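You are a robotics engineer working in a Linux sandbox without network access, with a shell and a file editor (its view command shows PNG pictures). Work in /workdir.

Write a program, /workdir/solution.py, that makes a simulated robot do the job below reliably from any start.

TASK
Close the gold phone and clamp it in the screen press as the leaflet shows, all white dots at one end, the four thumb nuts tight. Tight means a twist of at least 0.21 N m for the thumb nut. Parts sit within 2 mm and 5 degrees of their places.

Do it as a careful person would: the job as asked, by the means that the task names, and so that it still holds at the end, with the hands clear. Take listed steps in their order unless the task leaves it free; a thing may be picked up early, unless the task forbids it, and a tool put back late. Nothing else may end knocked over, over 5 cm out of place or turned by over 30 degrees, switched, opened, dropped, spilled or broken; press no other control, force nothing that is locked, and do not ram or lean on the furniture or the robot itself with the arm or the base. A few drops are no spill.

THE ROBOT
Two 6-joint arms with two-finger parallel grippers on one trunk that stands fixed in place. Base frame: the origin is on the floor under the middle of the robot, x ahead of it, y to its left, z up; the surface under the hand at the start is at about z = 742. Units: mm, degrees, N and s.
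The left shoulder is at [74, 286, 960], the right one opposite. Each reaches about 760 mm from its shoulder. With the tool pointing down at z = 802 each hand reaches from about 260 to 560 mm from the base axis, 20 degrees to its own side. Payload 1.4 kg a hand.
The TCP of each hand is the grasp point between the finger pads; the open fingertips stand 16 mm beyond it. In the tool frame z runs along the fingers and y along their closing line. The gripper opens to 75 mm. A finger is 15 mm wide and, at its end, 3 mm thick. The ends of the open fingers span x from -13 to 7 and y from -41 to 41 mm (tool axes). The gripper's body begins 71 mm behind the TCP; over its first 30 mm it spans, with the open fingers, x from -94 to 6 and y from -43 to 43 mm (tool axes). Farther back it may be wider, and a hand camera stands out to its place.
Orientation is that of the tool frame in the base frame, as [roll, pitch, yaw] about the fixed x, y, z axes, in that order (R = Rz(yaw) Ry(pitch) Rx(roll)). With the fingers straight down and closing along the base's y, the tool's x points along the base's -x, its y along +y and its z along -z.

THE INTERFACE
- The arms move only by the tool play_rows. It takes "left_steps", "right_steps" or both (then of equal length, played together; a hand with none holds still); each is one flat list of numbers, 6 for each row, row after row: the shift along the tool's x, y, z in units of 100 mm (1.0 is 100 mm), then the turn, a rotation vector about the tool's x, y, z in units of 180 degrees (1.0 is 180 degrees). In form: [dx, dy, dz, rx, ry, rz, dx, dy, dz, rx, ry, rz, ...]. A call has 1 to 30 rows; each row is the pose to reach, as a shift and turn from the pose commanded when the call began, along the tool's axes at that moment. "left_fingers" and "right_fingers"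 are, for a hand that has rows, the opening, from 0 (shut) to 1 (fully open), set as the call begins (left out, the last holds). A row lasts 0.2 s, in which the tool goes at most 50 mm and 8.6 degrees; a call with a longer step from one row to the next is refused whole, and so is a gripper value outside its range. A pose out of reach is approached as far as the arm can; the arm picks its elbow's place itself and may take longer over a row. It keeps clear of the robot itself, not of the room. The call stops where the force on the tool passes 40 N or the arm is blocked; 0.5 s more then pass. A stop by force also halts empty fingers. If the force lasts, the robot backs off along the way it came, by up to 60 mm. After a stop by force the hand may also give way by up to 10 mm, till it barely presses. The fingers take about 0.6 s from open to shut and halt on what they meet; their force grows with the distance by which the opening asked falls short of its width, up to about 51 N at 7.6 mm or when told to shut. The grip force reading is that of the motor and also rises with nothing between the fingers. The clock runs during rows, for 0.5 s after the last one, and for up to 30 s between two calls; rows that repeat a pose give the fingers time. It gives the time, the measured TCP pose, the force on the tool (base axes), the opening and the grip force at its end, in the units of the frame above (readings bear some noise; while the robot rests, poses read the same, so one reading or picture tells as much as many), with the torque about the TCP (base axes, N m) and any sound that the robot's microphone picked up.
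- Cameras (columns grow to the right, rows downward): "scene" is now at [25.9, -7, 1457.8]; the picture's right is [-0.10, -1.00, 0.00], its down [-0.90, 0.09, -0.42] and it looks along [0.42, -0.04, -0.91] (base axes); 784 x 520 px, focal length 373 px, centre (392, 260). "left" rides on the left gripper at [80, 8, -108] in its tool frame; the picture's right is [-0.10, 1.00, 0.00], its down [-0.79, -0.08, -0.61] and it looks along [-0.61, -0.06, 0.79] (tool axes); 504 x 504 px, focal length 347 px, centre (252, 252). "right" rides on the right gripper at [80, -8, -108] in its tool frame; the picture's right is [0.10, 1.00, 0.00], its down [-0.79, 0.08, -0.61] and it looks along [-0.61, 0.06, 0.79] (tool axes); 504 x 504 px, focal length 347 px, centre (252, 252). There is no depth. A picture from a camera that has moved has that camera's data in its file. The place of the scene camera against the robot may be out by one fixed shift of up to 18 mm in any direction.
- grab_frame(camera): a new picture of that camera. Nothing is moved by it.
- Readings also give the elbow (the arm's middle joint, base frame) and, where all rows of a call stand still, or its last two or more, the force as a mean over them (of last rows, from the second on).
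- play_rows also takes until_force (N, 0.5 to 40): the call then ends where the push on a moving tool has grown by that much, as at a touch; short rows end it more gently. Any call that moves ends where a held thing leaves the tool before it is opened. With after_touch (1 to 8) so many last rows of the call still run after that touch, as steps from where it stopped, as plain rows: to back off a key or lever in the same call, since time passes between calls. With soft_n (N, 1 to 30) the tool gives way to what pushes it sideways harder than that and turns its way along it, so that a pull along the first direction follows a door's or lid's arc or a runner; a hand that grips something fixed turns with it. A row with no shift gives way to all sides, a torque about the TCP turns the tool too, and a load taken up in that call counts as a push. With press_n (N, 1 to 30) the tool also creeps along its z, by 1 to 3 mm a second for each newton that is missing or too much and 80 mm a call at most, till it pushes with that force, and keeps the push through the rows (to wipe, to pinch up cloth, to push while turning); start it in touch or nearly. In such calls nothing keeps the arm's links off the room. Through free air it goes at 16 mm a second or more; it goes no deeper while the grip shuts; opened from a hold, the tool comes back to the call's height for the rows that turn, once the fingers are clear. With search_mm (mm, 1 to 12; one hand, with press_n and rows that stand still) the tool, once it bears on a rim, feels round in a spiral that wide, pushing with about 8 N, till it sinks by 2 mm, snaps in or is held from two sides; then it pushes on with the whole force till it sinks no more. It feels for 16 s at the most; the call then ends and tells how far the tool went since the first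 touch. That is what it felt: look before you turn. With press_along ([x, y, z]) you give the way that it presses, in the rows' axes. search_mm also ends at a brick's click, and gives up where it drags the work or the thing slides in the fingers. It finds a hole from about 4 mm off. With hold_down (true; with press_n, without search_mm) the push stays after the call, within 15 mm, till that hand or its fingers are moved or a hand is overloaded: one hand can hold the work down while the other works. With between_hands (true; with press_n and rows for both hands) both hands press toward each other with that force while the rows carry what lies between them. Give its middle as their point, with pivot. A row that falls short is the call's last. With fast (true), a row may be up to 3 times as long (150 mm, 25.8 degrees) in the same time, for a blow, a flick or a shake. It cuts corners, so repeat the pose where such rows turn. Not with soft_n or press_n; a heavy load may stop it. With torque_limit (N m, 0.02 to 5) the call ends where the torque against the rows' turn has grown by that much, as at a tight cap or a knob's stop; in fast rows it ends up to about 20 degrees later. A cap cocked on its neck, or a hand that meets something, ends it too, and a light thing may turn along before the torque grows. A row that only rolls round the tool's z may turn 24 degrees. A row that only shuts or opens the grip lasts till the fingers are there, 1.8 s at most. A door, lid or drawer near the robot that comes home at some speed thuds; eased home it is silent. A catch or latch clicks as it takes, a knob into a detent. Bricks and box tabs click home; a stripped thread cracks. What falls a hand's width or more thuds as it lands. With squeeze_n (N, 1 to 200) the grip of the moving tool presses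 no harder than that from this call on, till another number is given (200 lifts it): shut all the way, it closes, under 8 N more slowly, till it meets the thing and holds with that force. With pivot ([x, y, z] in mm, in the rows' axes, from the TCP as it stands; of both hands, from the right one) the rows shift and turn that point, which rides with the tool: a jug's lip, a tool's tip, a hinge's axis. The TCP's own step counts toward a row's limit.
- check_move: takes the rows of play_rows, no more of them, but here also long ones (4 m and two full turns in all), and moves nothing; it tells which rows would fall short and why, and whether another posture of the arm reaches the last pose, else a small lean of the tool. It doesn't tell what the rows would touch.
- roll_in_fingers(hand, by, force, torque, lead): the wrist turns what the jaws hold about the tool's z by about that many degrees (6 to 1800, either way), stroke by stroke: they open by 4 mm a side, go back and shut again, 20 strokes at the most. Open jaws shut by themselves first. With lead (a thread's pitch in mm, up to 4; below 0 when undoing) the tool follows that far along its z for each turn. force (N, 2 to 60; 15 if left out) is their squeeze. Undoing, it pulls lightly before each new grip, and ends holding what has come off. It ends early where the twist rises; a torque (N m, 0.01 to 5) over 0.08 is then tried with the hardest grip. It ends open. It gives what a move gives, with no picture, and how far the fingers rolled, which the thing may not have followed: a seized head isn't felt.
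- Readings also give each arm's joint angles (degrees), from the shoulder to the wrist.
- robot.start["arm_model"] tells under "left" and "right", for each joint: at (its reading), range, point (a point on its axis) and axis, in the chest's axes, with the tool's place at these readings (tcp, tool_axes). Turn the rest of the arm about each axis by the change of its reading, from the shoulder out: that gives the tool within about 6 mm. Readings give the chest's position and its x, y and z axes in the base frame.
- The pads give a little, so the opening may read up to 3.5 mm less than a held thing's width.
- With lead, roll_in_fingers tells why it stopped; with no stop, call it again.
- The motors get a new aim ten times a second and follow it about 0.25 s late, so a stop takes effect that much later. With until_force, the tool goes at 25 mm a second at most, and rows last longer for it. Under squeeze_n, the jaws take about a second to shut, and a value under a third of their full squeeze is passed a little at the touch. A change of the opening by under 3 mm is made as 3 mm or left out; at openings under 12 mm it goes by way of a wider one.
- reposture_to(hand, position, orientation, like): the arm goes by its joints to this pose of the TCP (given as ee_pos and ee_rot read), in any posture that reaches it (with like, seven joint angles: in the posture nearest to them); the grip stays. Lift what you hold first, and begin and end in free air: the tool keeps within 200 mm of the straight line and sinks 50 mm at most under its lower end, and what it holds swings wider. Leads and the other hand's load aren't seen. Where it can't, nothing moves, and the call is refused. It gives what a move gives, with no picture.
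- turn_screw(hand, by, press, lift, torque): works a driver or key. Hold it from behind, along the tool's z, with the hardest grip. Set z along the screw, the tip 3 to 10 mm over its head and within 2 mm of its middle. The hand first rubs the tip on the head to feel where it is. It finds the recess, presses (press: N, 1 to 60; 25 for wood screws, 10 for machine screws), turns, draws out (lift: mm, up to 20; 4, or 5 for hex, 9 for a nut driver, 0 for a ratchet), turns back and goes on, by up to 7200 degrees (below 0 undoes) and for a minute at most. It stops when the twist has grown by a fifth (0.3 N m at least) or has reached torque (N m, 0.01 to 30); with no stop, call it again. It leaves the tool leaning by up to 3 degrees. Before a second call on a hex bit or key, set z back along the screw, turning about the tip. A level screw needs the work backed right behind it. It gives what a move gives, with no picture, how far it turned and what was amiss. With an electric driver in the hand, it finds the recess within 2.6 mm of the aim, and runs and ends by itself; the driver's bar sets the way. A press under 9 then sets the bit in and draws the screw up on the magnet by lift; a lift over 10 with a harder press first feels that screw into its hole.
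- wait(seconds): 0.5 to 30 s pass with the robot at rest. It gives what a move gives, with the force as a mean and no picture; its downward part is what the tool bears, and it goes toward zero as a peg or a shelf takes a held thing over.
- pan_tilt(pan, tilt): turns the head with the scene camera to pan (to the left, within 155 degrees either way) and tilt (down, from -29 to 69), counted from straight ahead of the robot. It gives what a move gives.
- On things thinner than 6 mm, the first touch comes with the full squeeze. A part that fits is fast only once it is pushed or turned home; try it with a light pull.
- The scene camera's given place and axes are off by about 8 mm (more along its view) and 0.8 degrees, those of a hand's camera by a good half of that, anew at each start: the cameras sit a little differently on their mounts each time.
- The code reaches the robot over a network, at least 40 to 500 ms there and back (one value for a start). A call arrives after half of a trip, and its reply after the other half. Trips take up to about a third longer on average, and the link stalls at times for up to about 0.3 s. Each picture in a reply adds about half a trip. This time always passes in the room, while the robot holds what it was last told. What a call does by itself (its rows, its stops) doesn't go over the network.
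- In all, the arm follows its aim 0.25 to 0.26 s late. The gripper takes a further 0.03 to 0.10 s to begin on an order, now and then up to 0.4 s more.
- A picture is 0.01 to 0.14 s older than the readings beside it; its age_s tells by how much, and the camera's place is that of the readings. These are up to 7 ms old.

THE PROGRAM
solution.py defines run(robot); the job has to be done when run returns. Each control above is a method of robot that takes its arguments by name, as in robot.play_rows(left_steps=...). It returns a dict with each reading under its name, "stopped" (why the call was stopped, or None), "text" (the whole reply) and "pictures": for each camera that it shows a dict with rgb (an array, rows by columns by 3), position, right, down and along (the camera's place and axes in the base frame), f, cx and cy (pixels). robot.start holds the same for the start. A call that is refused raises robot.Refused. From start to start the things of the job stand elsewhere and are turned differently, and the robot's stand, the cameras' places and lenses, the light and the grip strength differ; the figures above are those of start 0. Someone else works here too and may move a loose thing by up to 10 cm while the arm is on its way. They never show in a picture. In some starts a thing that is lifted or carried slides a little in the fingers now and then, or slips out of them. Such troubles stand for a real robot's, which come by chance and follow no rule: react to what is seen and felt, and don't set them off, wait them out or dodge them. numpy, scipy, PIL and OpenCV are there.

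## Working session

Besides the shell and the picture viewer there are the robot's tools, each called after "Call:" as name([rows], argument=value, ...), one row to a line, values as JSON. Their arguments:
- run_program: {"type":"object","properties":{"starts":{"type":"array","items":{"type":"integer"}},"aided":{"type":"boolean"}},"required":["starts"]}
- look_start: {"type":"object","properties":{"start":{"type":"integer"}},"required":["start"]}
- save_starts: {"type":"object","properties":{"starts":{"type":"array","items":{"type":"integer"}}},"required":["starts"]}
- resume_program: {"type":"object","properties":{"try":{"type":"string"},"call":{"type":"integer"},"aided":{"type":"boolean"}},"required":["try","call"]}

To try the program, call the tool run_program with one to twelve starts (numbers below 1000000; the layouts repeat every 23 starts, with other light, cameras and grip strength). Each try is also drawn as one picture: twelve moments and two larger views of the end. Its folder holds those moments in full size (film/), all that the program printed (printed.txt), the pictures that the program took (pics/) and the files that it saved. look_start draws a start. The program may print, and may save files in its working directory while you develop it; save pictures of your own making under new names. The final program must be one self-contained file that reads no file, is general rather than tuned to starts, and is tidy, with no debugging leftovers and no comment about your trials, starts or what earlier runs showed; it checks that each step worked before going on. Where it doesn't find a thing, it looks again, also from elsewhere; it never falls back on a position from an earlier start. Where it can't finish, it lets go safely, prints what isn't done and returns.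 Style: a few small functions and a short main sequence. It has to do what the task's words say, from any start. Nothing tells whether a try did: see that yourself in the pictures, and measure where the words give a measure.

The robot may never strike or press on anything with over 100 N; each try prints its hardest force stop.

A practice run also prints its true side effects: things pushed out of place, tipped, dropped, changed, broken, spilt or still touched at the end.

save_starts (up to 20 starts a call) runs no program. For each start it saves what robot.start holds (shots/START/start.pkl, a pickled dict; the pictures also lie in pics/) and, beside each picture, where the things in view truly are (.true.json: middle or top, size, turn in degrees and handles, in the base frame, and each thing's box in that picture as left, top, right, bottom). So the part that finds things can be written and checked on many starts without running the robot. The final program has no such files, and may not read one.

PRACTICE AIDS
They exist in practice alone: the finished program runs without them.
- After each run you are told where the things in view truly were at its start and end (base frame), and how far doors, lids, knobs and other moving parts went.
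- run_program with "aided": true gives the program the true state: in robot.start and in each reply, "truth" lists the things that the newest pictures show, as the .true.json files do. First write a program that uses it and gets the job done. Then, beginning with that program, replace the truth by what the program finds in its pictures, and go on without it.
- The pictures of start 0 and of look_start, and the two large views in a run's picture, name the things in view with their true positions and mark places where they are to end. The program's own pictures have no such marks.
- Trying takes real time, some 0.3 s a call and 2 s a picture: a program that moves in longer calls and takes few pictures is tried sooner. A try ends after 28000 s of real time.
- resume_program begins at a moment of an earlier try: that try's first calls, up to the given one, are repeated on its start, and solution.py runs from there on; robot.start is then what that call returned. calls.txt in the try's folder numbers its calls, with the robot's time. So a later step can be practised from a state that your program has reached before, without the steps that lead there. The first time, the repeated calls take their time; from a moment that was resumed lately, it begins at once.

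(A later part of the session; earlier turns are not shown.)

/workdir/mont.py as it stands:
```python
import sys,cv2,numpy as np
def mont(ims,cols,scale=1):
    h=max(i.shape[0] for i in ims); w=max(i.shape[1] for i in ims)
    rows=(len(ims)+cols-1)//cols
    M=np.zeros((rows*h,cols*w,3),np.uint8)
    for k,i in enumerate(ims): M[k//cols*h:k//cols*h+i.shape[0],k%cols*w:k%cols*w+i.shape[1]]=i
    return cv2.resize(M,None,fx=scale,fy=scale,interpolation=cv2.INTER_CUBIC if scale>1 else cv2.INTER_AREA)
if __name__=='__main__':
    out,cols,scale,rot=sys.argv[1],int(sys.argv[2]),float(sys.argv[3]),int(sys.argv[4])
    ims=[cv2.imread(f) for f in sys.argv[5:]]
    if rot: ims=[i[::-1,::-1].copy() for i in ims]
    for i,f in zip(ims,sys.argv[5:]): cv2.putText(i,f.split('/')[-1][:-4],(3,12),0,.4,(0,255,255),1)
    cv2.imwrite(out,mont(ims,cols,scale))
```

```bash
cd /workdir && cat s/f_bench.py s/g_plan.py
```

```text
# ---------------------------------------------------------------- the bench as the robot knows it

KINDS = ("base", "plate", "pad", "pad", "screen", "phone", "battery", "nut", "nut", "nut", "nut", "board")
RAIL_HEIGHT = 7.0
LYING = (4, 4, 0.1, 0.1, 0.1, 5)
PERCHED = (4, 4, 1.5, 2.5, 2.5, 5)
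LEAST_MERIT = {"nut": 1.15, "battery": 1.05, "board": 0.85, "phone": 0.75}


class Bench:
    """The robot, the mat and the parts, and the ways to look at them."""

    def __init__(self, robot):
        self.robot, self.belief = robot, Belief()
        self.room = Node(self.belief, None, np.eye(4), np.zeros(6), DECK)
        self.arms = [Arm(robot, side, self.room) for side in SHOULDER]
        self.head = Node(self.belief, self.room, np.eye(4), np.zeros(6))
        self.mat, *self.parts = [Node(self.belief, self.room, shift(z=-SURFACE), np.zeros(6), SHAPES[kind], kind)
                                 for kind in ("mat", *KINDS)]
        self.base, self.plate = self.parts[:2]
        self.place = Node(self.belief, self.room, np.eye(4), np.zeros(6))

    def loose(self, kind):
        return [part for part in self.parts if part.kind == kind and part.parent is self.room]

    def scenery(self):
        hands = [node for arm in self.arms for node in (arm.tool, *arm.fingers)]
        return [self.mat, self.room, *hands, *[part for part in self.parts if part.pose[2, 3] > 0]]

    def picture(self, arm):
        travelled = norm((arm.joints - arm.pictured) * (1, 1, 0.5, 0.5, 0.5, 0.3))
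        arm.tool.forget(min(1.0, 0.1 + travelled / 40), SLACK)
        arm.pictured = arm.joints
        return View(self.robot.grab_frame(camera=arm.side)["pictures"][arm.side], arm.camera)

    def track(self, view, schedule):
        things = self.scenery()
        wanted = [thing for thing in things if thing.kind != "robot" or thing.parent is view.camera.parent]
        align(view, things, wanted, schedule)
        dev_view(self, view)  #DEV

    def look(self, arm, schedule=NEAR):
        view = self.picture(arm)
        self.track(view, schedule)
        return view

    def overview(self, pan, down):
        self.robot.pan_tilt(pan=pan, tilt=down)
        self.robot.wait(seconds=0.5)
        picture = self.robot.grab_frame(camera="scene")["pictures"]["scene"]
        self.head.hang(self.room, camera_pose(picture), (12, 12, 15, 0.6, 0.6, 0.6))
        return View(picture, self.head)

    def lay(self, part, pose):
        """Takes a part to lie at a pose: flat if that is all on the mat, else roughly so."""
        corners = apply(inv(self.mat.pose) @ pose, np.c_[CORNERS * part.shape.half, np.zeros(4)])
        flat = part is self.mat or (np.abs(corners) < (*(self.mat.shape.half + 3), 1)).all()
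        part.hang(self.room, pose, LYING if flat else PERCHED)

    def on_bench(self, pose):
        x, y, _ = apply(inv(self.mat.pose), pose[:3, 3])
        return abs(x) < 210 and -320 < y < 290

    def find(self, view, part, around, radius):
        """Seeks a part in a view, near a point at the height of its foot. Tells whether it is there."""
        before = self.belief.save()
        ground = [self.mat] if part is not self.mat else []
        others = [thing for thing in self.scenery() if thing not in (part, self.mat) and thing.parent is not part]
        part.hang(self.room, shift(*around) @ turn(Z, heading(part.pose)), LYING)
        guesses = [(likeness, pose) for likeness, pose in likely_poses(view, part, ground, others, radius, 12)
                   if (self.on_bench(pose) if ground else pose[:2, 0] @ pose[:2, 3] > 0)]
        best, chosen = LEAST_MERIT.get(part.kind, 0.9), before
        for likeness, pose in guesses[:3]:
            if likeness > 0.7 * guesses[0][0]:
                self.lay(part, pose)
                align(view, self.scenery(), [part], NEAR if view.camera is not self.head or not ground else FINE)
                dev_log("find", part.kind, pose[:3, 3], heading(pose), part.match, part.seen, likeness)  #DEV
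                if part.match + likeness > best and part.seen > 15:
                    best, chosen = part.match + likeness, self.belief.save()
                self.belief.restore(before)
        self.belief.restore(chosen)
        return chosen is not before


# ---------------------------------------------------------------- planning

FINGER_BALLS = np.array([(4, 1, 13, 3), (-3, 1, 13, 3), (3, 2, 3, 4), (-9, 2, 3, 4), (1, 4, -10, 6), (-19, 4, -10, 6),
                         (-2, 8, -28, 10), (-32, 10, -28, 11), (-5, 12, -50, 15), (-40, 12, -50, 15),
                         (-78, 5, -55, 17)], float)
HAND_BALLS = np.array([*[(x, y, -80, 23) for x in (-12, -76) for y in (-27, 27)], (-44, 0, -115, 36),
                       (88, 0, -120, 24), (45, 0, -100, 15)], float)
ARM_BALLS = {3: np.array([(-30, 0, z, 45) for z in (60, 130, 200)], float),
             4: np.array([(0, 0, 0, 50), (0, 0, 74, 42), (-62, 0, 74, 45), (-50, 0, 25, 40)], float)}
TIP_HEIGHT = {"screen": -0.7, "plate": 8.0, "nut": 4.0}
ROUND_WIDTH = {"plate": 27.5, "nut": 28.0}
LIFT, DETOUR = 32.0, 1.5


def block(pose, low, high):
    """An obstacle box, as the pose that maps the room into it and its half size."""
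    low, high = np.array(low, float), np.array(high, float)
    return inv(pose @ shift(*(low + high) / 2)), (high - low) / 2


def balls(arm, joints, opening, load=None):
    """Centres and radii of the balls that cover an arm and the part in its hand."""
    frames = arm.frames(joints)
    hand = [(FINGER_BALLS + (0, opening / 2, 0, 0)) * (1, way, 1, 1) for way in (1, -1)] + [HAND_BALLS]
    if load:
        points = combinations((-1, -0.5, 0, 0.5, 1), (-1, 0, 1), (1,)).T * (*load.shape.half, 2)
        hand.append(np.c_[apply(inv(arm.tool.pose) @ load.pose, points), np.full(len(points), 3)])
    groups = {**ARM_BALLS, 7: np.vstack(hand)}
    return (np.concatenate([apply(frames[link], group[:, :3]) for link, group in groups.items()], -2),
            np.concatenate([group[:, 3] for group in groups.values()]))


def part_blocks(bench, skip, roomy):
    """The press and the loose parts. `roomy` fills the space between the studs."""
    base = bench.base.pose
    blocks = [block(base, (-90, -61, 0), (90, 61, STUD_TOP if roomy else 8)),
              *[block(base @ shift(*stud), (-4, -4, 0), (4, 4, STUD_TOP - 8)) for stud in STUDS],
              *[block(base @ shift(*corner * (57, 24)), (-10, -10, 0), (10, 10, GUIDE_TOP)) for corner in CORNERS
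                if skip and skip.kind in ("pad", "phone")]]
    for part in bench.parts[1:]:
        if part is not skip and (part.parent is bench.room or part.kind in ROUND_WIDTH):
            corners = np.vstack([solid.corners for solid in part.shape.solids])
            bodies = [solid.corners for solid in part.shape.solids[:2]] if part.kind == "plate" else [corners]
            blocks += [block(part.pose, body.min(0) - (0, 0, 10), body.max(0)) for body in bodies]
    return blocks


def obstacles(bench, arm, skip=None, roomy=False):
    """Bench, wall, leaflet, the robot's deck, the other arm and the parts."""
    mat, other = bench.mat.pose, bench.arms[arm is bench.arms[0]]
    centres, radii = balls(other, np.array(PARKED[other.side]), FULL_OPENING)
    return [block(mat, (-205, -330, -99), (500, 900, -7)), block(mat, (-205, 300, -9), (200, 900, 25)),
            block(mat, (-900, -600, -99), (900, -315, 900)),
            block(mat @ shift(x=180) @ turn(Y, 27), (0, -330, 0), (200, 900, 300)),
            block(np.eye(4), (-200, -440, 850), (160, 440, 900)),
            block(np.eye(4), (centres - radii[:, None]).min(0), (centres + radii[:, None]).max(0)),
            *part_blocks(bench, skip, roomy)]


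def clearance(blocks, centres, radii):
    least = np.full(centres.shape[:-2], np.inf)
    for into, half in blocks:
        beyond = np.abs(apply(into, centres)) - half
        distance = norm(np.maximum(beyond, 0), axis=-1) + np.minimum(beyond.max(-1), 0)
        least = np.minimum(least, (distance - radii).min(-1))
    return least


def strain(arm, blocks, poses, opening, wanted_gap=6.0):
    """How awkward each tool pose is; infinite where the arm cannot be there."""
    joints = arm.solve(poses, 3)
    margin = np.minimum(joints - JOINT_LOW, JOINT_HIGH - joints)
    cost = (np.maximum(0, 1 - margin / (8, 8, 16, 8, 30, 8)) ** 2).sum(-1) + (joints[..., 4] / 70) ** 2
    cost += (np.maximum(0, 55 - joints[..., 2]) / 45) ** 2
    gap, possible = np.full(cost.shape, -1.0), (margin > 0).all(-1)
    gap[possible] = clearance(blocks, *balls(arm, joints[possible], opening))
    return np.where(gap > 0, cost + 2 * np.maximum(0, 1 - gap / wanted_gap) ** 2, np.inf)


def raised(arm, pose, height):
    """Joint angles over a pose; where the arm is too short for that, it swings up from the shoulder."""
    joints = arm.solve(shift(z=height) @ pose)
    if (joints > JOINT_LOW - 2).all() and (joints < JOINT_HIGH + 1).all():
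        return joints
    reach = norm(pose[:2, 3] - SHOULDER[arm.side][:2]) - CRANK
    return arm.solve(pose) - (0, np.degrees(height / reach), 0, 0, 0, 0)


def route(bench, arm, goal, load=None, wanted_gap=22.0):
    """Joint angles that lead to a goal, with the hand lifted and drawn in as far as the obstacles need."""
    share = np.linspace(0, 1, 25)
    rise, fold, ramp, delay = combinations((0, 3, 6, 10, 15, 22, 32, 45), (0, 0.7, 1.3, 1.9), (0.17, 0.5), (0, 0.15))
    ahead = np.clip((share - delay[:, None]) / (1 - 2 * delay[:, None]), 0, 1)
    bulge = np.minimum(1, np.minimum(share, 1 - share) / ramp[:, None]) * rise[:, None]
    lift = np.outer(fold, (0, 0, 1, -1, 0, 0)) + (0, -1, 0, 1, 0, 0)
    paths = arm.joints + ahead[..., None] * (goal - arm.joints) + bulge[..., None] * lift[:, None]
    paths = np.clip(paths, JOINT_LOW - 2, JOINT_HIGH + 1)
    centres, radii = balls(arm, paths, arm.opening, load)
    gap = clearance(obstacles(bench, arm, load, roomy=True), centres, radii)
    steps = norm(np.diff(centres, axis=1), axis=-1).max(-1)
    cost = (steps * (1 + 30 * np.maximum(0, 1 - np.minimum(gap[:, 1:], gap[:, :-1]) / wanted_gap) ** 2)).sum(1)
    best = cost.argmin()
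    dev_log("route", rise[best], fold[best], gap[best].min(), gap[best, [0, -1]])  #DEV
    if gap[best].min() < min(0, gap[best, 0], gap[best, -1]) - 2:
        raise Trouble(f"the {arm.side} arm has no free way")
    bends = norm(np.diff(paths[best], 2, axis=0), axis=1) > 1e-6
    return [*paths[best, 1:-1][bends], goal]


def leaning_holds(offset, height, azimuth, lean):
    """Tool poses whose lowest fingertip corner is at a height, leaning away from the camera."""
    tip = np.where(lean > 0, 7, -5) * np.sin(np.radians(lean))
    return shift(offset, 0, height + tip) @ turn(Z, azimuth) @ turn(Y, 180.0 - lean) @ shift(z=-16)


def holds_on(part):
    """Tool poses, in a part's frame, that hold it across its width, and how poor a hold each one is."""
    step = {"nut": 30, "plate": 30, "board": 90}.get(part.kind, 180)
    spare = part.shape.half[0] - 17
    offsets = np.linspace(-spare, spare, 7) if step == 180 else (0,)
    offset, azimuth, lean = combinations(offsets, np.arange(0, 360, step), np.arange(-24, 49, 8))
    height = 1.5 if (part.kind, part.parent.kind) == ("screen", "phone") else TIP_HEIGHT.get(part.kind, 0.0)
    blind = np.cos(np.radians(azimuth)) ** 2 * (part.kind == "plate")
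    return leaning_holds(offset, height, azimuth, lean), (offset / 50) ** 2 + ((lean - 4) / 30) ** 2 + blind


def width_in(part, hold):
    """A part's width between the fingers."""
    return ROUND_WIDTH.get(part.kind) or 2 * part.shape.half[np.abs(hold[:2, 1]).argmax()]


def free_spots(bench, part, count=90):
    """Poses on the mat with room round the part."""
    x, y, angle = combinations(np.arange(-160, 161, 16), np.arange(-260, 261, 20), np.arange(0, 360, 15))
    spots = shift(x, y, 0) @ turn(Z, angle)
    outline = combinations(np.linspace(-1, 1, 7), np.linspace(-1, 1, 4), (1,)).T * (*part.shape.half, 3)
    spots = bench.mat.pose @ spots[(np.abs(apply(spots, outline))[..., :2] < bench.mat.shape.half - 4).all((1, 2))]
    spots = np.random.default_rng(len(spots)).permutation(spots)[:5000]
    gap = clearance(part_blocks(bench, part, roomy=True), apply(spots, outline), 0)
    return spots[np.argsort(-np.minimum(gap, 22), kind="stable")[:min(count, (gap > 8).sum())]]


def plan_transfer(bench, part, places):
    """The arm, hold and pose for the next move of a part: one of its places, or a spot for a better hold."""
    holds, poor = holds_on(part)
    width = max(width_in(part, hold) for hold in holds)

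    def efforts(poses, spare):
        return np.stack([strain(arm, obstacles(bench, arm, part), poses[:, None] @ holds, width + spare)
                         for arm in bench.arms], 1) + poor / 2

    taking, placing = efforts(part.pose[None], 10), efforts(places, 4) * (1 if part.kind == "nut" else 3)
    stops, costs = places, taking + placing
    if costs.min() > taking.min() + placing.min() + DETOUR or not np.isfinite(costs.min()):
        spots = free_spots(bench, part)
        there = efforts(spots, 14)
        onward = np.minimum((there + placing.min(0)).min((1, 2)), there.min((1, 2)) + placing.min() + 3 * DETOUR)
        stops, costs = np.vstack([stops, spots]), np.vstack([costs, taking + there + onward[:, None, None] + DETOUR])
    if not np.isfinite(costs.min()):
        raise Trouble(f"the {part.kind} cannot be reached")
    stop, arm, hold = np.unravel_index(costs.argmin(), costs.shape)
    dev_log("plan", part.kind, bench.arms[arm].side, "direct" if stop < len(places) else "via", "off %.0f az %.0f lean %.0f" % (holds[hold][0, 3], heading(holds[hold]), 180 - tilt(holds[hold])), taking.min(), placing.min(), costs.min(), bench.arms[arm].solve(part.pose @ holds[hold]).round(), bench.arms[arm].solve(stops[stop] @ holds[hold]).round())  #DEV
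    return bench.arms[arm], holds[hold], stops[stop], stop < len(places)
```

```bash
cd /workdir && cat s/h_skills.py s/i_parts.py s/j_nuts.py s/z_main.py devhead.py build.py ed.py
```

```text
# ---------------------------------------------------------------- looking round

HEAD_POSES = ((10, 55), (20, 60), (0, 50))


def travel(bench, arm, goal, load=None, wanted_gap=22.0):
    arm.follow(route(bench, arm, np.array(goal), load, wanted_gap), *((35, 7.5) if load else (50, 14)))


def park(bench, arm):
    if np.abs(arm.joints - PARKED[arm.side]).max() > 5:
        travel(bench, arm, PARKED[arm.side], wanted_gap=40)


def fold_arms(bench):
    """Takes the arms out of the head's view, drawing each in before it turns."""
    for arm in bench.arms:
        arm.follow([np.r_[arm.joints[0], PARKED[arm.side][1:]], np.array(PARKED[arm.side])])


def survey(bench):
    """Finds the mat and all parts with the head camera."""
    missing = [bench.mat, *bench.parts]
    for pan, down in HEAD_POSES:
        view = bench.overview(pan, down)
        if bench.mat not in missing:
            bench.track(view, NEAR)
        elif bench.find(view, bench.mat, (450, 100, SURFACE), 300):
            missing.remove(bench.mat)
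        else:
            continue
        for part in list(missing):
            if bench.find(view, part, bench.mat.pose[:3, 3] + (0, 0, RAIL_HEIGHT * (part.kind == "screen")), 370):
                missing.remove(part)
        dev_view(bench, view)  #DEV
        if not missing:
            return
    raise Trouble("not found: " + ", ".join(part.kind for part in missing))


def calibrate(bench, arm):
    """Looks at the parts with the wrist bent several ways, which teaches the arm's errors."""
    blocks = obstacles(bench, arm, roomy=True)
    wrists = ((0, 0, 0, 140), (20, 20, 50, 110), (-10, -20, -50, 110), (25, -15, 0, 100))
    for index, (lean, swing, roll, height) in enumerate(wrists):
        x, y = combinations(np.arange(-160, 120, 20), np.arange(-240, 200, 20))
        places = apply(bench.mat.pose, np.c_[x, y, np.full(len(x), height)])
        out = places - SHOULDER[arm.side]
        poses = (shift(*places.T) @ turn(Z, np.degrees(np.arctan2(out[:, 1], out[:, 0])))
                 @ turn(Y, 180.0 - lean) @ turn(X, float(swing)) @ turn(Z, float(roll)))
        sights = apply(inv(poses @ arm.camera.local), [part.pose[:3, 3] for part in bench.parts])
        off = norm(sights[..., :2] / np.maximum(sights[..., 2:], 1) - (0, -0.3), axis=-1)
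        shown = np.exp(-(off / 0.45) ** 2) @ [norm(part.shape.half) for part in bench.parts]
        cost = strain(arm, blocks, poses, FULL_OPENING, 70) * 100 - shown
        if np.isfinite(cost.min()):
            travel(bench, arm, arm.solve(poses[cost.argmin()]), wanted_gap=50)
            arm.grip((FULL_OPENING, 25, 50, FULL_OPENING)[index])
            view = bench.picture(arm)
            if not index:
                align(view, [arm.tool, *arm.fingers], arm.fingers, NEAR)
            bench.track(view, WIDE)


# ---------------------------------------------------------------- moving parts

SQUEEZE = {"plate": 35.0, "nut": 20.0}
WEIGHT = {"plate": 2.5}
HELD = (0.7, 0.7, 0.2, 0.5, 0.5, 1.5)
SLIDING = (0.3, 0.3, 0.2, 0.7, 0.7, 0.7)
NUDGED = (0.4, 0.4, 0.0, 0.0, 0.0, 0.3)


def hold_of(arm, part):
    return inv(part.pose) @ arm.tool.pose


def misfit(part, place):
    """How far a part's corners are beside their places, and how far above."""
    corners = np.c_[CORNERS * part.shape.half * (part.kind != "nut"), np.zeros(4)]
    off = apply(inv(place.pose) @ part.pose, corners) - corners
    dev_log("  misfit", part.kind, to_twist(inv(place.pose) @ part.pose), part.match)  #DEV
    return np.abs(off[:, :2]).max(), off[:, 2].max()


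def sight(bench, arm, part):
    """Finds a part anew from above. It must not have moved much."""
    expected = part.pose
    part.doubt((4, 4, 0, 0, 0, 4))
    view = bench.look(arm)
    if part.parent is bench.room and not bench.find(view, part, expected[:3, 3], 20 if part.match > 0.6 else 130):
        raise Trouble(f"the {part.kind} is not where it was")
    change = to_twist(inv(expected) @ part.pose)
    if norm(change[:3]) > 15 or abs(change[5]) > 15:
        raise Trouble(f"the {part.kind} has been moved")


def pick(bench, arm, part, hold):
    width = width_in(part, hold)
    arm.grip(width + (14 if part.parent is bench.room else 6))
    travel(bench, arm, raised(arm, part.pose @ hold, LIFT))
    sight(bench, arm, part)
    arm.steer(shift(z=-0.5) @ part.pose @ hold, 0.7 if part.kind == "screen" else 1.1)
    dev_log("  pick miss", arm.miss(part.pose @ hold))  #DEV
    arm.grip(0, SQUEEZE.get(part.kind, 17.0))
    dev_log("  grip", part.kind, width, arm.opening)  #DEV
    if not -5 < arm.opening - width < 2:
        raise Trouble(f"the {part.kind} was not gripped")
    off = to_twist(inv(arm.tool.pose) @ part.pose @ hold)
    part.hang(arm.tool, from_twist(off * (1, 0, 1, 1, 1, part.kind in ROUND_WIDTH)) @ inv(hold), HELD)
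    arm.weight = WEIGHT.get(part.kind, 0.3)
    bench.look(arm, FINE)
    dev_log("  held", to_twist(inv(hold) @ hold_of(arm, part)))  #DEV
    arm.follow([raised(arm, arm.tool.pose, LIFT)], pace=10)


def watch(bench, arm, part):
    """Looks at the part in the hand, which may have slid, and at what it may have nudged."""
    part.doubt(SLIDING)
    for other in bench.parts:
        if other is bench.base or other.parent.kind != "robot":
            other.doubt(NUDGED)
    bench.look(arm)


def lower(bench, arm, part, entry, slack):
    """Lowers a held part onto its place, past guides of height `entry`. Tells whether it sits there."""
    def over(height):
        return bench.place.pose @ shift(z=height) @ hold_of(arm, part)

    travel(bench, arm, raised(arm, over(entry), LIFT), part)
    watch(bench, arm, part)
    for _ in range(4):
        arm.steer(over(entry + 4), 2.5 * slack)
        watch(bench, arm, part)
        for height in sorted({entry + 2, max(entry - 3, -1), -1}, reverse=True):
            arm.steer(over(height), 0.7 * slack + 0.2 * (height < 0), tries=8)
        watch(bench, arm, part)
        beside, above = misfit(part, bench.place)
        if beside < (0.9 + 0.4 * (entry > 2)) * slack and above < 1.0 * slack + 0.05 * entry:
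            return True
    return False


def release(bench, arm, part):
    part.hand_over(bench.place.parent, (0.7, 0.7, 0.5, 1, 1, 1))
    arm.weight = 0.0
    arm.follow([arm.solve(shift(z=8) @ arm.tool.pose)], pace=2.5, **arm.fingers_to(arm.opening + 6))
    arm.follow([raised(arm, arm.tool.pose, LIFT - 8)], pace=10)


def bring(bench, part, parent, offset, entry):
    """Brings a part to its place on a parent, by way of free spots where the arms need that."""
    places = shift(*offset) @ turn(Z, np.arange(0, 360, max(30, SYMMETRY.get(part.kind, 360))))
    for _ in range(8):
        arm, hold, stop, final = plan_transfer(bench, part, parent.pose @ places)
        bench.place.hang(bench.room, stop, np.zeros(6))
        if final:
            bench.place.hand_over(parent, np.zeros(6))
        try:
            park(bench, bench.arms[arm is bench.arms[0]])
            pick(bench, arm, part, hold)
            lower(bench, arm, part, entry * final, 1.0 if final else 2.5)
            release(bench, arm, part)
        except Trouble as trouble:
            dev_log("TROUBLE", trouble)  #DEV
            dev_mark(bench, "trouble")  #DEV
            recover(bench, arm, part)
            continue
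        if final:
            bench.look(arm)
            beside, above = misfit(part, bench.place)
            dev_mark(bench, part.kind)  #DEV
            if part.match > GOOD_MATCH and beside < 1.7 and above < 1.2 + 0.05 * entry:
                return
        else:
            bench.lay(part, levelled(part.pose, stop[2, 3]))
    raise Trouble(f"the {part.kind} is not in its place")


def recover(bench, arm, part):
    """Lets go, takes the arm away and seeks the part with the head camera."""
    arm.weight = 0.0
    arm.grip(arm.opening + 8)
    arm.follow([raised(arm, arm.tool.pose, LIFT)], pace=10)
    if part.parent is arm.tool:
        bench.lay(part, levelled(part.pose, SURFACE))
    park(bench, arm)
    view = bench.overview(*HEAD_POSES[0])
    bench.track(view, NEAR)
    if not bench.find(view, part, (*bench.mat.pose[:2, 3], part.pose[2, 3]), 370):
        raise Trouble(f"the {part.kind} is lost")


# ---------------------------------------------------------------- thumb nuts

PITCH, THREAD_START, NUT_OPENING, STROKE_STEP = 1.25, 48.0, 42.0, 7.5


def plan_strokes(bench, nut):
    """The arm and its holds round a nut, clockwise, that make the longest and easiest stroke."""
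    options = []
    for arm, lean in itertools.product(bench.arms, (8.0, 16.0, 24.0, 32.0)):
        x, y, _ = nut.pose[:3, 3] - SHOULDER[arm.side]
        azimuths = np.degrees(np.arctan2(y, x)) - heading(nut.pose) - STROKE_STEP * np.arange(-15, 16)
        holds = leaning_holds(0.0, 5.0, azimuths, lean)
        cost = strain(arm, obstacles(bench, arm, nut), nut.pose @ holds, NUT_OPENING, 10)
        options += [((1 + cost[a:b].mean() + lean / 60) / (b - a - 1), arm, holds[a:b])
                    for a in range(len(cost)) for b in range(a + 7, len(cost) + 1)]
    cost, arm, holds = min(options, key=lambda option: option[0])
    dev_log("strokes", cost, arm.side, len(holds), 180 - tilt(holds[0]))  #DEV
    if not np.isfinite(cost):
        raise Trouble("a nut cannot be reached")
    return arm, holds


def nut_gap(bench, nut):
    """The height of a nut over the plate."""
    return apply(inv(bench.plate.pose), nut.pose[:3, 3])[2] - bench.plate.shape.face


def reach_nut(bench, arm, nut, hold):
    park(bench, bench.arms[arm is bench.arms[0]])
    if abs(arm.opening - NUT_OPENING) > 3:
        arm.grip(NUT_OPENING)
    travel(bench, arm, raised(arm, nut.pose @ hold, LIFT))
    bench.base.doubt(NUDGED)
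    bench.look(arm)
    arm.steer(nut.pose @ hold, 2.0)


def stroke(arm, nut, degrees, swing, **options):
    """Grips a nut and turns it clockwise. Tells whether it went all the way."""
    start = arm.tool.pose
    angles = np.linspace(0, -degrees, int(degrees / swing) + 2)[1:]
    path = arm.solve(shift(z=-3) @ nut.pose @ turn(Z, angles) @ hold_of(arm, nut))
    free = arm.follow(np.clip(path, JOINT_LOW, JOINT_HIGH), 60, swing + 0.5, **arm.fingers_to(0, 20), **options)
    dev_log("stroke", degrees, free, arm.opening, arm.twist, arm.miss(arm.frames(path[-1])[-1]), dev_truth(arm.robot, nut))  #DEV
    if arm.opening < 22:
        raise Trouble("a nut was not gripped")
    turned = (10 - heading(arm.tool.pose @ inv(start))) % 360 - 10
    nut.local = nut.local @ shift(z=-PITCH * turned / 360)
    nut.doubt((0, 0, 0.3, 0, 0, 0))
    return free


def swing_back(arm, nut, holds):
    path = arm.solve(shift(z=1) @ nut.pose @ holds[::3])
    arm.follow(path[path[:, 5] < max(arm.joints[5] - 5, path[1, 5])][::-1], 60, 24, **arm.fingers_to(NUT_OPENING))
    arm.steer(nut.pose @ holds[0], 2.5)


def leave_nut(arm):
    arm.follow([raised(arm, arm.tool.pose, LIFT)], pace=12, **arm.fingers_to(NUT_OPENING))


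def run_down(bench, nut):
    """Winds a nut down until it all but touches the plate."""
    arm, holds = plan_strokes(bench, nut)
    reach_nut(bench, arm, nut, holds[0])
    for count in range(40):
        span, left = STROKE_STEP * (len(holds) - 1), 360 * (nut_gap(bench, nut) - 0.15) / PITCH
        stroke(arm, nut, np.clip(left, 20, span), 23 if count else 12)
        if count % 4 == 1 or left < 2 * span:
            bench.base.doubt(NUDGED)
            bench.look(arm)
            dev_log("  gap", nut_gap(bench, nut), (inv(bench.base.pose) @ nut.pose)[:3, 3], nut.match)  #DEV
        if nut_gap(bench, nut) < 0.3:
            return leave_nut(arm)
        swing_back(arm, nut, holds)
    raise Trouble("a nut does not run down")


def twist_up(arm, nut, torque):
    """With the hardest grip, turns on in small steps until the wrist feels a torque. Tells whether it did."""
    arm.grip(0)
    for _ in range(14):
        if arm.twist >= torque or arm.joints[5] > JOINT_HIGH[5] - 2:
            break
        step = from_axes(turn(Z, -0.7 - 7 * (torque - arm.twist))[:3, :3] @ arm.command[:3, :3], arm.command[:3, 3])
        arm.play([joints_for(arm.side, step)])
        dev_log("  twist", arm.twist, heading(arm.tool.pose), arm.opening, arm.robot.last[arm.side + "_finger_force"], dev_truth(arm.robot, nut))  #DEV
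    return arm.twist >= torque


def tighten(bench, nut, torque):
    arm, holds = plan_strokes(bench, nut)
    holds = holds[len(holds) // 4:]
    reach_nut(bench, arm, nut, holds[0])
    for _ in range(10):
        if not stroke(arm, nut, STROKE_STEP * (len(holds) - 4), 5, torque_limit=0.12) and twist_up(arm, nut, torque):
            return leave_nut(arm)
        swing_back(arm, nut, holds)
    raise Trouble("a nut does not get tight")


# ---------------------------------------------------------------- the job

def get_ready(bench):
    fold_arms(bench)
    survey(bench)
    for arm in bench.arms[::-1]:
        park(bench, bench.arms[arm is bench.arms[0]])
        calibrate(bench, arm)
    dev_mark(bench, "calibrated")  #DEV


def stack(bench):
    base, plate, pad, second_pad, screen, phone, battery, *nuts, board = bench.parts
    for step in ((pad, base, (0, 0, 16), 8), (phone, base, (0, 0, 21), 3), (board, phone, (*BOARD_POCKET, 1.3), 1.5),
                 (battery, phone, (*BATTERY_POCKET, 1.3), 1.5), (screen, phone, (0, 0, 6.3), 1),
                 (second_pad, phone, (0, 0, 9.3), 0), (plate, base, (0, 0, 35.3), 20)):
        if step[0].parent is not step[1]:
            bring(bench, *step)
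    for nut, stud in zip(nuts, STUDS[[0, 2, 1, 3]]):
        if nut.parent is not base:
            bring(bench, nut, base, (*stud, THREAD_START), 7)
            nut.hang(base, shift(*stud, THREAD_START), (0.1, 0.1, 0.3, 0.1, 0.1, 0.1))
        if nut_gap(bench, nut) > 0.6:
            run_down(bench, nut)
            dev_mark(bench, "run down")  #DEV
    for torque in (0.3, 0.5):
        for nut in nuts:
            tighten(bench, nut, torque)
            dev_mark(bench, "tight")  #DEV


def run(robot):
    robot = DevRobot(robot)  #DEV
    bench = Bench(robot)
    try:
        if not dev_resume(bench):
            get_ready(bench)
        stack(bench)
        for arm in bench.arms:
            park(bench, arm)
    except Trouble as trouble:
        print("Not done:", trouble)


import pickle as _pk, time as _tm, os as _os
np.set_printoptions(precision=2, suppress=True, linewidth=200)
_DEV = dict(calls=0, pics=0, t=0.0, truth=None)
def _fmt(a):
    if isinstance(a, (float, np.floating)): return '%.2f' % a
    return str(a)
def dev_log(*a):
    with open('log.txt', 'a') as f: f.write('[%d %.0fs] ' % (_DEV['calls'], _DEV['t']) + ' '.join(_fmt(x) for x in a) + '\n')
def dev_view(bench, view):
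    dev_log('  pic', _DEV['pics'], ' '.join('%s:%.2f/%.0f' % (t.kind[:5], t.match, t.seen) for t in bench.scenery() if t.seen > 5 and (t.kind != 'robot' or t.parent is view.camera.parent)))
    with open('views.pkl', 'ab') as f:
        _pk.dump(dict(call=_DEV['calls'], pic=_DEV['pics'], camera=view.camera.pose, things=[(t.kind if t.kind != 'robot' else {id(PALM): 'palm', id(DECK): 'deck', id(FINGERS[1]): 'f1', id(FINGERS[-1]): 'f-1'}[id(t.shape)], t.pose, t.match, t.seen, bench.belief.nodes.index(t), t.parent and bench.belief.nodes.index(t.parent)) for t in bench.scenery()]), f)
def dev_state(bench):
    N = bench.belief.nodes
    return dict(cov=bench.belief.cov.astype(np.float64), nodes=[(n.parent and N.index(n.parent), n.local, n.error) for n in N], arms=[{k: v for k, v in a.__dict__.items() if isinstance(v, (np.ndarray, float, int))} for a in bench.arms], dev=dict(_DEV))
def dev_load(bench, s):
    N = bench.belief.nodes
    bench.belief.cov = s['cov'].copy()
    for n, (p, l, e) in zip(N, s['nodes']): n.parent, n.local, n.error = (None if p is None else N[p]), l, e
    for a, d in zip(bench.arms, s['arms']): a.__dict__.update(d)
    _DEV.update(s['dev'])
def dev_mark(bench, name):
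    dev_log('MARK', name)
    _pk.dump(dev_state(bench), open('mark_%d.pkl' % _DEV['calls'], 'wb'))
class DevRobot:
    def __init__(s, robot):
        s._r, s.start, s.Refused = robot, robot.start, robot.Refused
        if robot.start.get('time_s'):
            s.start = {**_pk.load(open('/workdir/shots/0/start.pkl', 'rb')), 'time_s': 1}
        with open('calls.pkl', 'ab') as f: _pk.dump(('start', {}, dict(robot.start), 0), f)
    def __getattr__(s, name):
        def call(**kw):
            r = getattr(s._r, name)(**kw)
            _DEV['calls'] += 1; _DEV['t'] = r.get('time_s', _DEV['t']); _DEV['pics'] += name == 'grab_frame'
            s.last = r
            d = dict(r); d['pictures'] = {k: {**p, 'rgb': cv2.imencode('.png', p['rgb'], [cv2.IMWRITE_PNG_COMPRESSION, 1])[1]} for k, p in r.get('pictures', {}).items()}
            with open('calls.pkl', 'ab') as f: _pk.dump((name, kw, d, _DEV['calls']), f)
            if r.get('stopped'): dev_log('STOPPED', r['stopped'])
            for line in r.get('text', '').split('\n'):
                if 'sound' in line or 'out of reach' in line: dev_log('TEXT', line[:300])
            return r
        return call

def dev_resume(bench):
    if not bench.robot.start.get('time_s'): return False
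    dev_load(bench, _pk.load(open(open('/workdir/resume.txt').read().strip(), 'rb')))
    return True

def dev_truth(robot, nut):
    A = robot.last.get('truth') or []
    T = [t for t in A if t['name'] == 'thumb nut']
    if not T: return ''
    t = min(T, key=lambda t: norm(nut.pose[:2, 3] - t['centre'][:2]))
    return 'true yaw %d z %d %s' % (t['yaw'], t['centre'][2], t['foot_top_z']) + ''.join(' plate %s %d %s' % (p['centre'][:2], p['yaw'], p['foot_top_z']) for p in A if p['name'] == 'press plate')
"""build.py [final | extra files...]"""
import sys,glob
src=''.join(open(f).read() for f in sorted(glob.glob('/workdir/s/[a-z]_*.py')))
if sys.argv[1:]==['final']:
    src=''.join(l for l in src.splitlines(True) if '#DEV' not in l)
else:
    src='import os\nos.environ["OPENBLAS_NUM_THREADS"]="1"\n'+src+'\ncv2.setNumThreads(1)\n'
    src+=open('/workdir/devhead.py').read()+''.join('\n'+open(f).read() for f in sys.argv[1:])
open('/workdir/solution.py','w').write(src); compile(src,'solution.py','exec')
def sub(f,a,b):
    import glob
    f=glob.glob('/workdir/s/'+f+'_*')[0] if len(f)==1 else f
    s=open(f).read(); assert s.count(a)==1,(f,a,s.count(a)); open(f,'w').write(s.replace(a,b))
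def func(f,name,text):
    """replace a def (any indent) by text"""
    import glob,re
    f=glob.glob('/workdir/s/'+f+'_*')[0] if len(f)==1 else f
    L=open(f).read().split('\n'); I=[i for i,l in enumerate(L) if re.match(r'\s*(def|class) '+name+r'[(:]',l)]; assert len(I)==1,(name,I)
    i=I[0]; ind=len(L[i])-len(L[i].lstrip()); j=i+1
    while j<len(L) and (not L[j].strip() or len(L[j])-len(L[j].lstrip())>ind): j+=1
    while not L[j-1].strip(): j-=1
    if not text:
        while j<len(L)-1 and not L[j].strip(): j+=1
    open(f,'w').write('\n'.join(L[:i]+(text.strip('\n').split('\n') if text else [])+L[j:]))
```

```bash
cd /workdir; cat d2.py tr.py sv.py; cat t8.py; ls runs shots/1 shots/1/pics
```

```text
import json,pickle,glob,time,sys,os
from mont import mont
for _f in sorted(glob.glob('/workdir/s/[a-y]_*.py')): exec(compile(open(_f).read(),_f,'exec'))
np.set_printoptions(precision=2,suppress=True,linewidth=200)
def campose(p):
    U,_,V=np.linalg.svd(np.stack([p['right'],p['down'],p['along']],1)); return from_axes(U@V,p['position'])
def draw(view,things,wanted=None,scale=2,crop=None):
    im=cv2.resize(view.rgb[:,:,::-1].astype(np.uint8),None,fx=scale,fy=scale,interpolation=cv2.INTER_CUBIC)
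    E=Edges(view,things,wanted or [t for t in things if len(t.shape.samples)],1,3)
    if len(E.owner):
      off,q=E.nearest(np.zeros(len(E.owner)),1)
      for p,o,qq in zip((E.pixels+.5)*scale,off,q):
        cv2.circle(im,(int(p[0]),int(p[1])),0 if scale<3 else 1,(0,255,0) if abs(o)<1.3 and qq>.5 else (255,0,255),-1)
    if crop: im=im[int(crop[2]*scale):int(crop[3]*scale),int(crop[0]*scale):int(crop[1]*scale)].copy()
    return im
def truth_of(things):
    return [(t['name'].split()[-1],shift(*t['centre'][:2],t['foot_top_z'][0])@turn(Z,t['yaw'])) for t in things if 'tablet' not in t['name'] and t['name'].split()[-1] in SHAPES]
def loadall(f):
    out=[]
    with open(f,'rb') as h:
        while True:
            try: out.append(pickle.load(h))
            except Exception: return out
def rundir(run): return sorted(glob.glob(f'/workdir/runs/{run}*'))[0] if not os.path.isdir(f'/workdir/runs/{run}') else f'/workdir/runs/{run}'
def calls(run): return loadall(rundir(run)+'/calls.pkl')
def dev_log(*a): print(*['%.2f'%x if isinstance(x,float) else x for x in a])
def dev_view(*a): pass
def dev_mark(*a): pass
def static(run):
    """views of a run: {pic no: (view, things)} as the program believed after the picture"""
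    C={c[3]:c for c in calls(run)}; out={}
    S=dict(SHAPES,palm=PALM,deck=DECK,**{'f1':FINGERS[1],'f-1':FINGERS[-1]})
    for v in loadall(rundir(run)+'/views.pkl'):
        k=v['call']
        while C[k][0]!='grab_frame': k-=1
        out[v['pic']]=(v,list(C[k][2]['pictures'].values())[0])
    def get(i):
        v,p=out[i]; B=Belief(); cam=Node(B,None,v['camera'],[0]*6); T=[]
        for kind,pose,m,s,idx,par in v['things']:
            t=Node(B,None,pose,[0]*6,S[kind],kind if kind in SHAPES else 'robot'); t.match,t.seen,t.idx,t.par,t.name=m,s,idx,par,kind; T.append(t)
        return View({**p,'rgb':p['rgb'] if p['rgb'].ndim==3 else cv2.imdecode(p['rgb'],1)},cam),T
    get.keys=list(out); get.raw=out
    return get
def meas(r,side): return from_axes(Rotation.from_euler('xyz',r[side+'_ee_rot'],degrees=True).as_matrix(),r[side+'_ee_pos'])
def chain(run,side):
    C=calls(run); cmd=meas(C[0][2],side); out=[]; q=joints_for(side,cmd)
    for name,kw,r,n in C[1:]:
        if name=='play_rows' and side+'_steps' in kw:
            rows=np.reshape(kw[side+'_steps'],(-1,6))*np.repeat((100,180),3)
            P=np.array([cmd]+[cmd@from_twist(x) for x in rows]); cmd=P[-1]
            if 'now the measured' in r['text']: cmd=meas(r,side)
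            out.append(dict(n=n,Q=joints_for(side,P),q0=q,q=joints_for(side,meas(r,side)),r=r,kw=kw)); q=out[-1]['q']
    return out
def torques(side,q,r):
    L=list(itertools.accumulate(link_steps(side,q),np.matmul)); p=L[-1][:3,3]
    F,M=np.array(r[side+'_wrist_force']),np.array(r[side+'_torque'])
    return np.array([L[k+1][:3,AXES[k]]@(M+np.cross(p-L[k+1][:3,3],F)/1000) for k in range(6)])
def fineq(r,side='left'):
    j=np.array(r[side+'_joint angles']); s=-1 if side=='left' else 1
    q=np.array([s*j[0],j[1],j[3]-13.76,j[4]+13.76,s*(j[5]-90),s*j[6]]); T=tool_pose(side,q)
    J=np.array([to_twist(inv(T)@tool_pose(side,q+.01*e))/.01 for e in np.eye(6)]).T
    return q+np.linalg.solve(J.T@J+np.eye(6),J.T@to_twist(inv(T)@meas(r,side)))
def plot(series,out='/workdir/pics/m.png',w=1500,h=170):
    ims=[]
    for name,Y in series:
        Y=np.array(Y,float); im=np.full((h,w,3),255,np.uint8); lo,hi=Y.min(),Y.max(); sc=(h-14)/(hi-lo+1e-9)
        cv2.line(im,(0,int(h-7+lo*sc)),(w,int(h-7+lo*sc)),(200,200,200)); cv2.line(im,(0,h-1),(w,h-1),(0,0,0))
        for y,c in zip(Y,[(255,0,0),(0,0,255),(0,160,0),(0,0,0)]):
            p=np.c_[np.linspace(5,w-5,len(y)),h-7-(y-lo)*sc].astype(int); cv2.polylines(im,[p],False,c,1,cv2.LINE_AA)
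            for x in p: cv2.circle(im,tuple(map(int,x)),2,c,-1)
        cv2.putText(im,'%s %.2f..%.2f'%(name,lo,hi),(w-220,14),0,.5,(0,0,0)); ims.append(im)
    cv2.imwrite(out,np.vstack(ims))
"""tr.py run : truth of parts in the base's frame whenever it changes at a MARK"""
from d2 import *
import re
run=sys.argv[1]; C=calls(run)
marks=[int(m) for m in re.findall(r'\[(\d+) \d+s\] MARK',open(rundir(run)+'/log.txt').read())]
last=None
for name,kw,r,n in C:
    if name=='grab_frame' and r.get('truth'):
        T=r['truth']; T=T['things'] if isinstance(T,dict) and 'things' in T else T
        for t in T:
            if t['name']=='screen press base': B=shift(*t['centre'][:2],t['foot_top_z'][0])@turn(Z,t['yaw']); bt=t
        if n in marks or len(sys.argv)>2:
            s=''
            for t in T:
                p=apply(inv(B),t['centre'])
                if abs(p[0])<90 and abs(p[1])<60 and t is not bt: s+=' | %s %.1f %.1f z%s yaw %.0f tilt %s'%(t['name'].split()[-1],p[0],p[1],np.array(t['foot_top_z'])-742,(t['yaw']-bt['yaw']+180)%360-180,t['tilt'])
            print(n,bt['centre'],bt['yaw'],s)
"""sv.py run cols scale [crop=x0,x1,y0,y1] [raw] pics..."""
from d2 import *
run,cols,scale=sys.argv[1],int(sys.argv[2]),float(sys.argv[3]); a=sys.argv[4:]; crop=None; raw=False
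if a[0].startswith('crop='): crop=[int(x) for x in a.pop(0)[5:].split(',')]
if a[0]=='raw': raw=True; a.pop(0)
g=static(run); ims=[]
for i in map(int,a):
    if i not in g.keys: continue
    v,T=g(i)
    if raw:
        im=cv2.resize(v.rgb[:,:,::-1].astype(np.uint8),None,fx=scale,fy=scale,interpolation=cv2.INTER_CUBIC)
        if crop: im=im[int(crop[2]*scale):int(crop[3]*scale),int(crop[0]*scale):int(crop[1]*scale)].copy()
    else: im=draw(v,T,scale=scale,crop=crop)
    cv2.putText(im,str(i),(4,16),0,.6,(0,255,255),2); ims.append(im)
cv2.imwrite('/workdir/pics/m.png',mont(ims,cols))
from d2 import *
import resource
class Fake:
    def __init__(s,run):
        s.C=calls(run); s.start=s.C[0][2]; s.i=0
    def __getattr__(s,name):
        def call(**kw):
            s.i+=1
            while s.C[s.i][0]!=name: s.i+=1
            r=s.C[s.i][2]
            for p in r.get('pictures',{}).values():
                if p['rgb'].ndim<3: p['rgb']=cv2.imdecode(p['rgb'],1)
            return r
        return call
if __name__=='__main__':
    r=Fake(sys.argv[1]); r.C=r.C[:40]; b=Bench(r); fold_arms(b); survey(b); print(b.arms[0].correction(np.array([1,1,0,0,0,0.])),b.arms[0].sag())
runs:
002_start1
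004_start0
005_start0
006_start0
007_start0
008_start3
009_start0
009_start3
009_start5
010_start3
011_start3
012_start3
013_start3
014_start3
015_start0
016_start0
017_start0
018_start0
019_start3
019_start4
020_start0
020_start11
020_start3
020_start4
020_start7
020_start9
021_start4
021_start9

shots/1:
pics
start.pkl

shots/1/pics:
000_left.json
000_left.png
000_left.true.json
000_right.json
000_right.png
000_right.true.json
000_scene.json
000_scene.png
000_scene.true.json
```

View /workdir/start0/pics/000_scene.png

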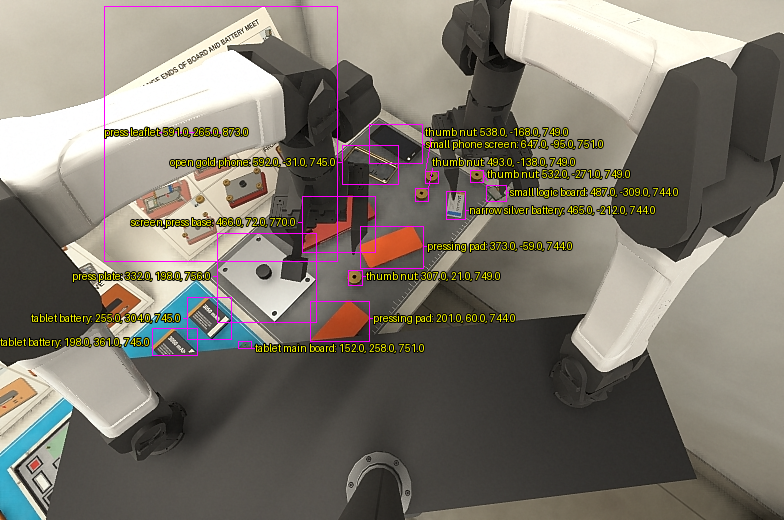

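```bash
cd /workdir && cat runs/015_start0/log.txt runs/020_*/log.txt | grep " pic " | python3 -c "
import sys,re,collections,numpy as np
D=collections.defaultdict(list)
for l in sys.stdin:
    for k,m,s in re.findall(r'(\w+):([\d.]+)/(\d+)',l):
        if int(s)>15: D[k].append((float(m),int(s)))
for k,v in D.items():
    v=np.array(v); print(k,len(v),np.percentile(v[:,0],[2,5,10,25,50,75]).round(2),np.percentile(v[:,1],[10,50,90]))
"; grep -v "steer\|find\|route\| pic " runs/020_start11/log.txt | cut -c1-200 | head -70
```

```text
mat 22 [0.42 0.55 0.55 0.62 0.78 0.8 ] [18.4 29.  34. ]
base 279 [0.03 0.19 0.51 0.8  0.87 0.94] [ 58.  148.  244.2]
plate 119 [0.61 0.68 0.73 0.84 0.96 1.  ] [ 26.8  96.  191.2]
pad 288 [0.   0.06 0.26 0.71 0.92 1.  ] [ 18.   72.5 138. ]
scree 108 [0.   0.01 0.04 0.45 0.69 0.86] [20.7 49.5 84.1]
phone 222 [0.01 0.05 0.43 0.69 0.86 0.93] [ 54.1 175.  309. ]
batte 128 [0.26 0.44 0.5  0.67 0.78 0.95] [ 38.1 102.5 154. ]
nut 386 [0.02 0.42 0.71 0.84 0.95 1.  ] [26.5 49.  79. ]
board 141 [0.27 0.47 0.65 0.81 0.89 0.93] [ 46. 103. 155.]
robot 602 [0.34 0.44 0.53 0.69 0.81 0.9 ] [32. 40. 49.]
[30 55s] MARK calibrated
[30 55s] plan pad left direct off 2 az -0 lean 8 0.01 0.03 0.05 [-44.  41.  86.  50.   6.  67.] [-18.  52.  61.  60.   2.  25.]
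[34 63s]   pick miss [-0.48 -0.4  -0.74  0.1  -0.02 -0.35]
[35 65s]   grip pad 57.70 57.10
[36 65s]   held [ 1.4  -0.04 -0.15 -0.08 -0.02 -0.26]
[60 95s]   misfit pad [ 0.12 -0.    1.53 -0.37 -0.35  0.35] 0.95
[79 116s]   misfit pad [-0.38 -0.52  0.42  0.05 -0.12  0.09] 0.90
[82 120s]   misfit pad [-0.57 -0.49  0.56  0.03 -0.04  0.06] 0.96
[82 120s] MARK pad
[82 120s] plan phone right via off -25 az 180 lean 40 1.02 0.03 3.39 [ 32.  73.  31.  33. -11. -12.] [ 49.  36. 105.  -5.   2.   3.]
[86 130s] TROUBLE the phone is not where it was
[86 130s] MARK trouble
[92 140s] plan phone right via off -25 az 180 lean 40 1.04 0.03 3.43 [ 32.  73.  30.  34. -12. -12.] [ 48.  36. 105.  -5.   1.   3.]
[96 153s]   pick miss [ 0.74  0.22  1.01  0.26 -0.07 -0.04]
[97 154s]   grip phone 57.50 57.10
[98 154s]   held [ 0.34 -0.22  0.95 -0.38 -0.08 -0.29]
[105 164s]   misfit phone [-1.01  0.17  0.57  0.13 -0.    0.32] 0.68
[107 167s] plan phone left direct off -2 az 180 lean 8 0.01 0.03 0.06 [-34.  46.  78.  56.  -9. -82.] [-17.  52.  61.  61.   2.  25.]
[112 178s]   pick miss [-0.09  0.8  -0.63  0.09 -0.18 -0.15]
[113 180s]   grip phone 57.50 57.40
[114 180s]   held [ 1.36 -0.1   0.77 -0.12  0.18  0.08]
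[132 204s]   misfit phone [ 0.01  0.12  0.81 -0.04  0.07  0.15] 0.89
[135 207s]   misfit phone [-0.11 -0.13  1.11 -0.13 -0.05  0.24] 0.94
[135 207s] MARK phone
[135 207s] plan board right via off -4 az 180 lean 16 0.08 0.03 1.70 [19. 54. 61. 45. -0.  2.] [46. 45. 78. 37. -0.  1.]
[138 214s] TEXT right hand out of reach, approached as far as the arm can: row 2 (row 2: the arm would meet the robot's body; short by 10.0 mm and 1.0 degrees)
[138 214s] TROUBLE the right arm was stopped: out of reach
[138 214s] MARK trouble
[140 216s] TEXT right hand out of reach, approached as far as the arm can: row 1 (row 1: the arm would meet the robot's body; short by 4.0 mm and 4.0 degrees)
```

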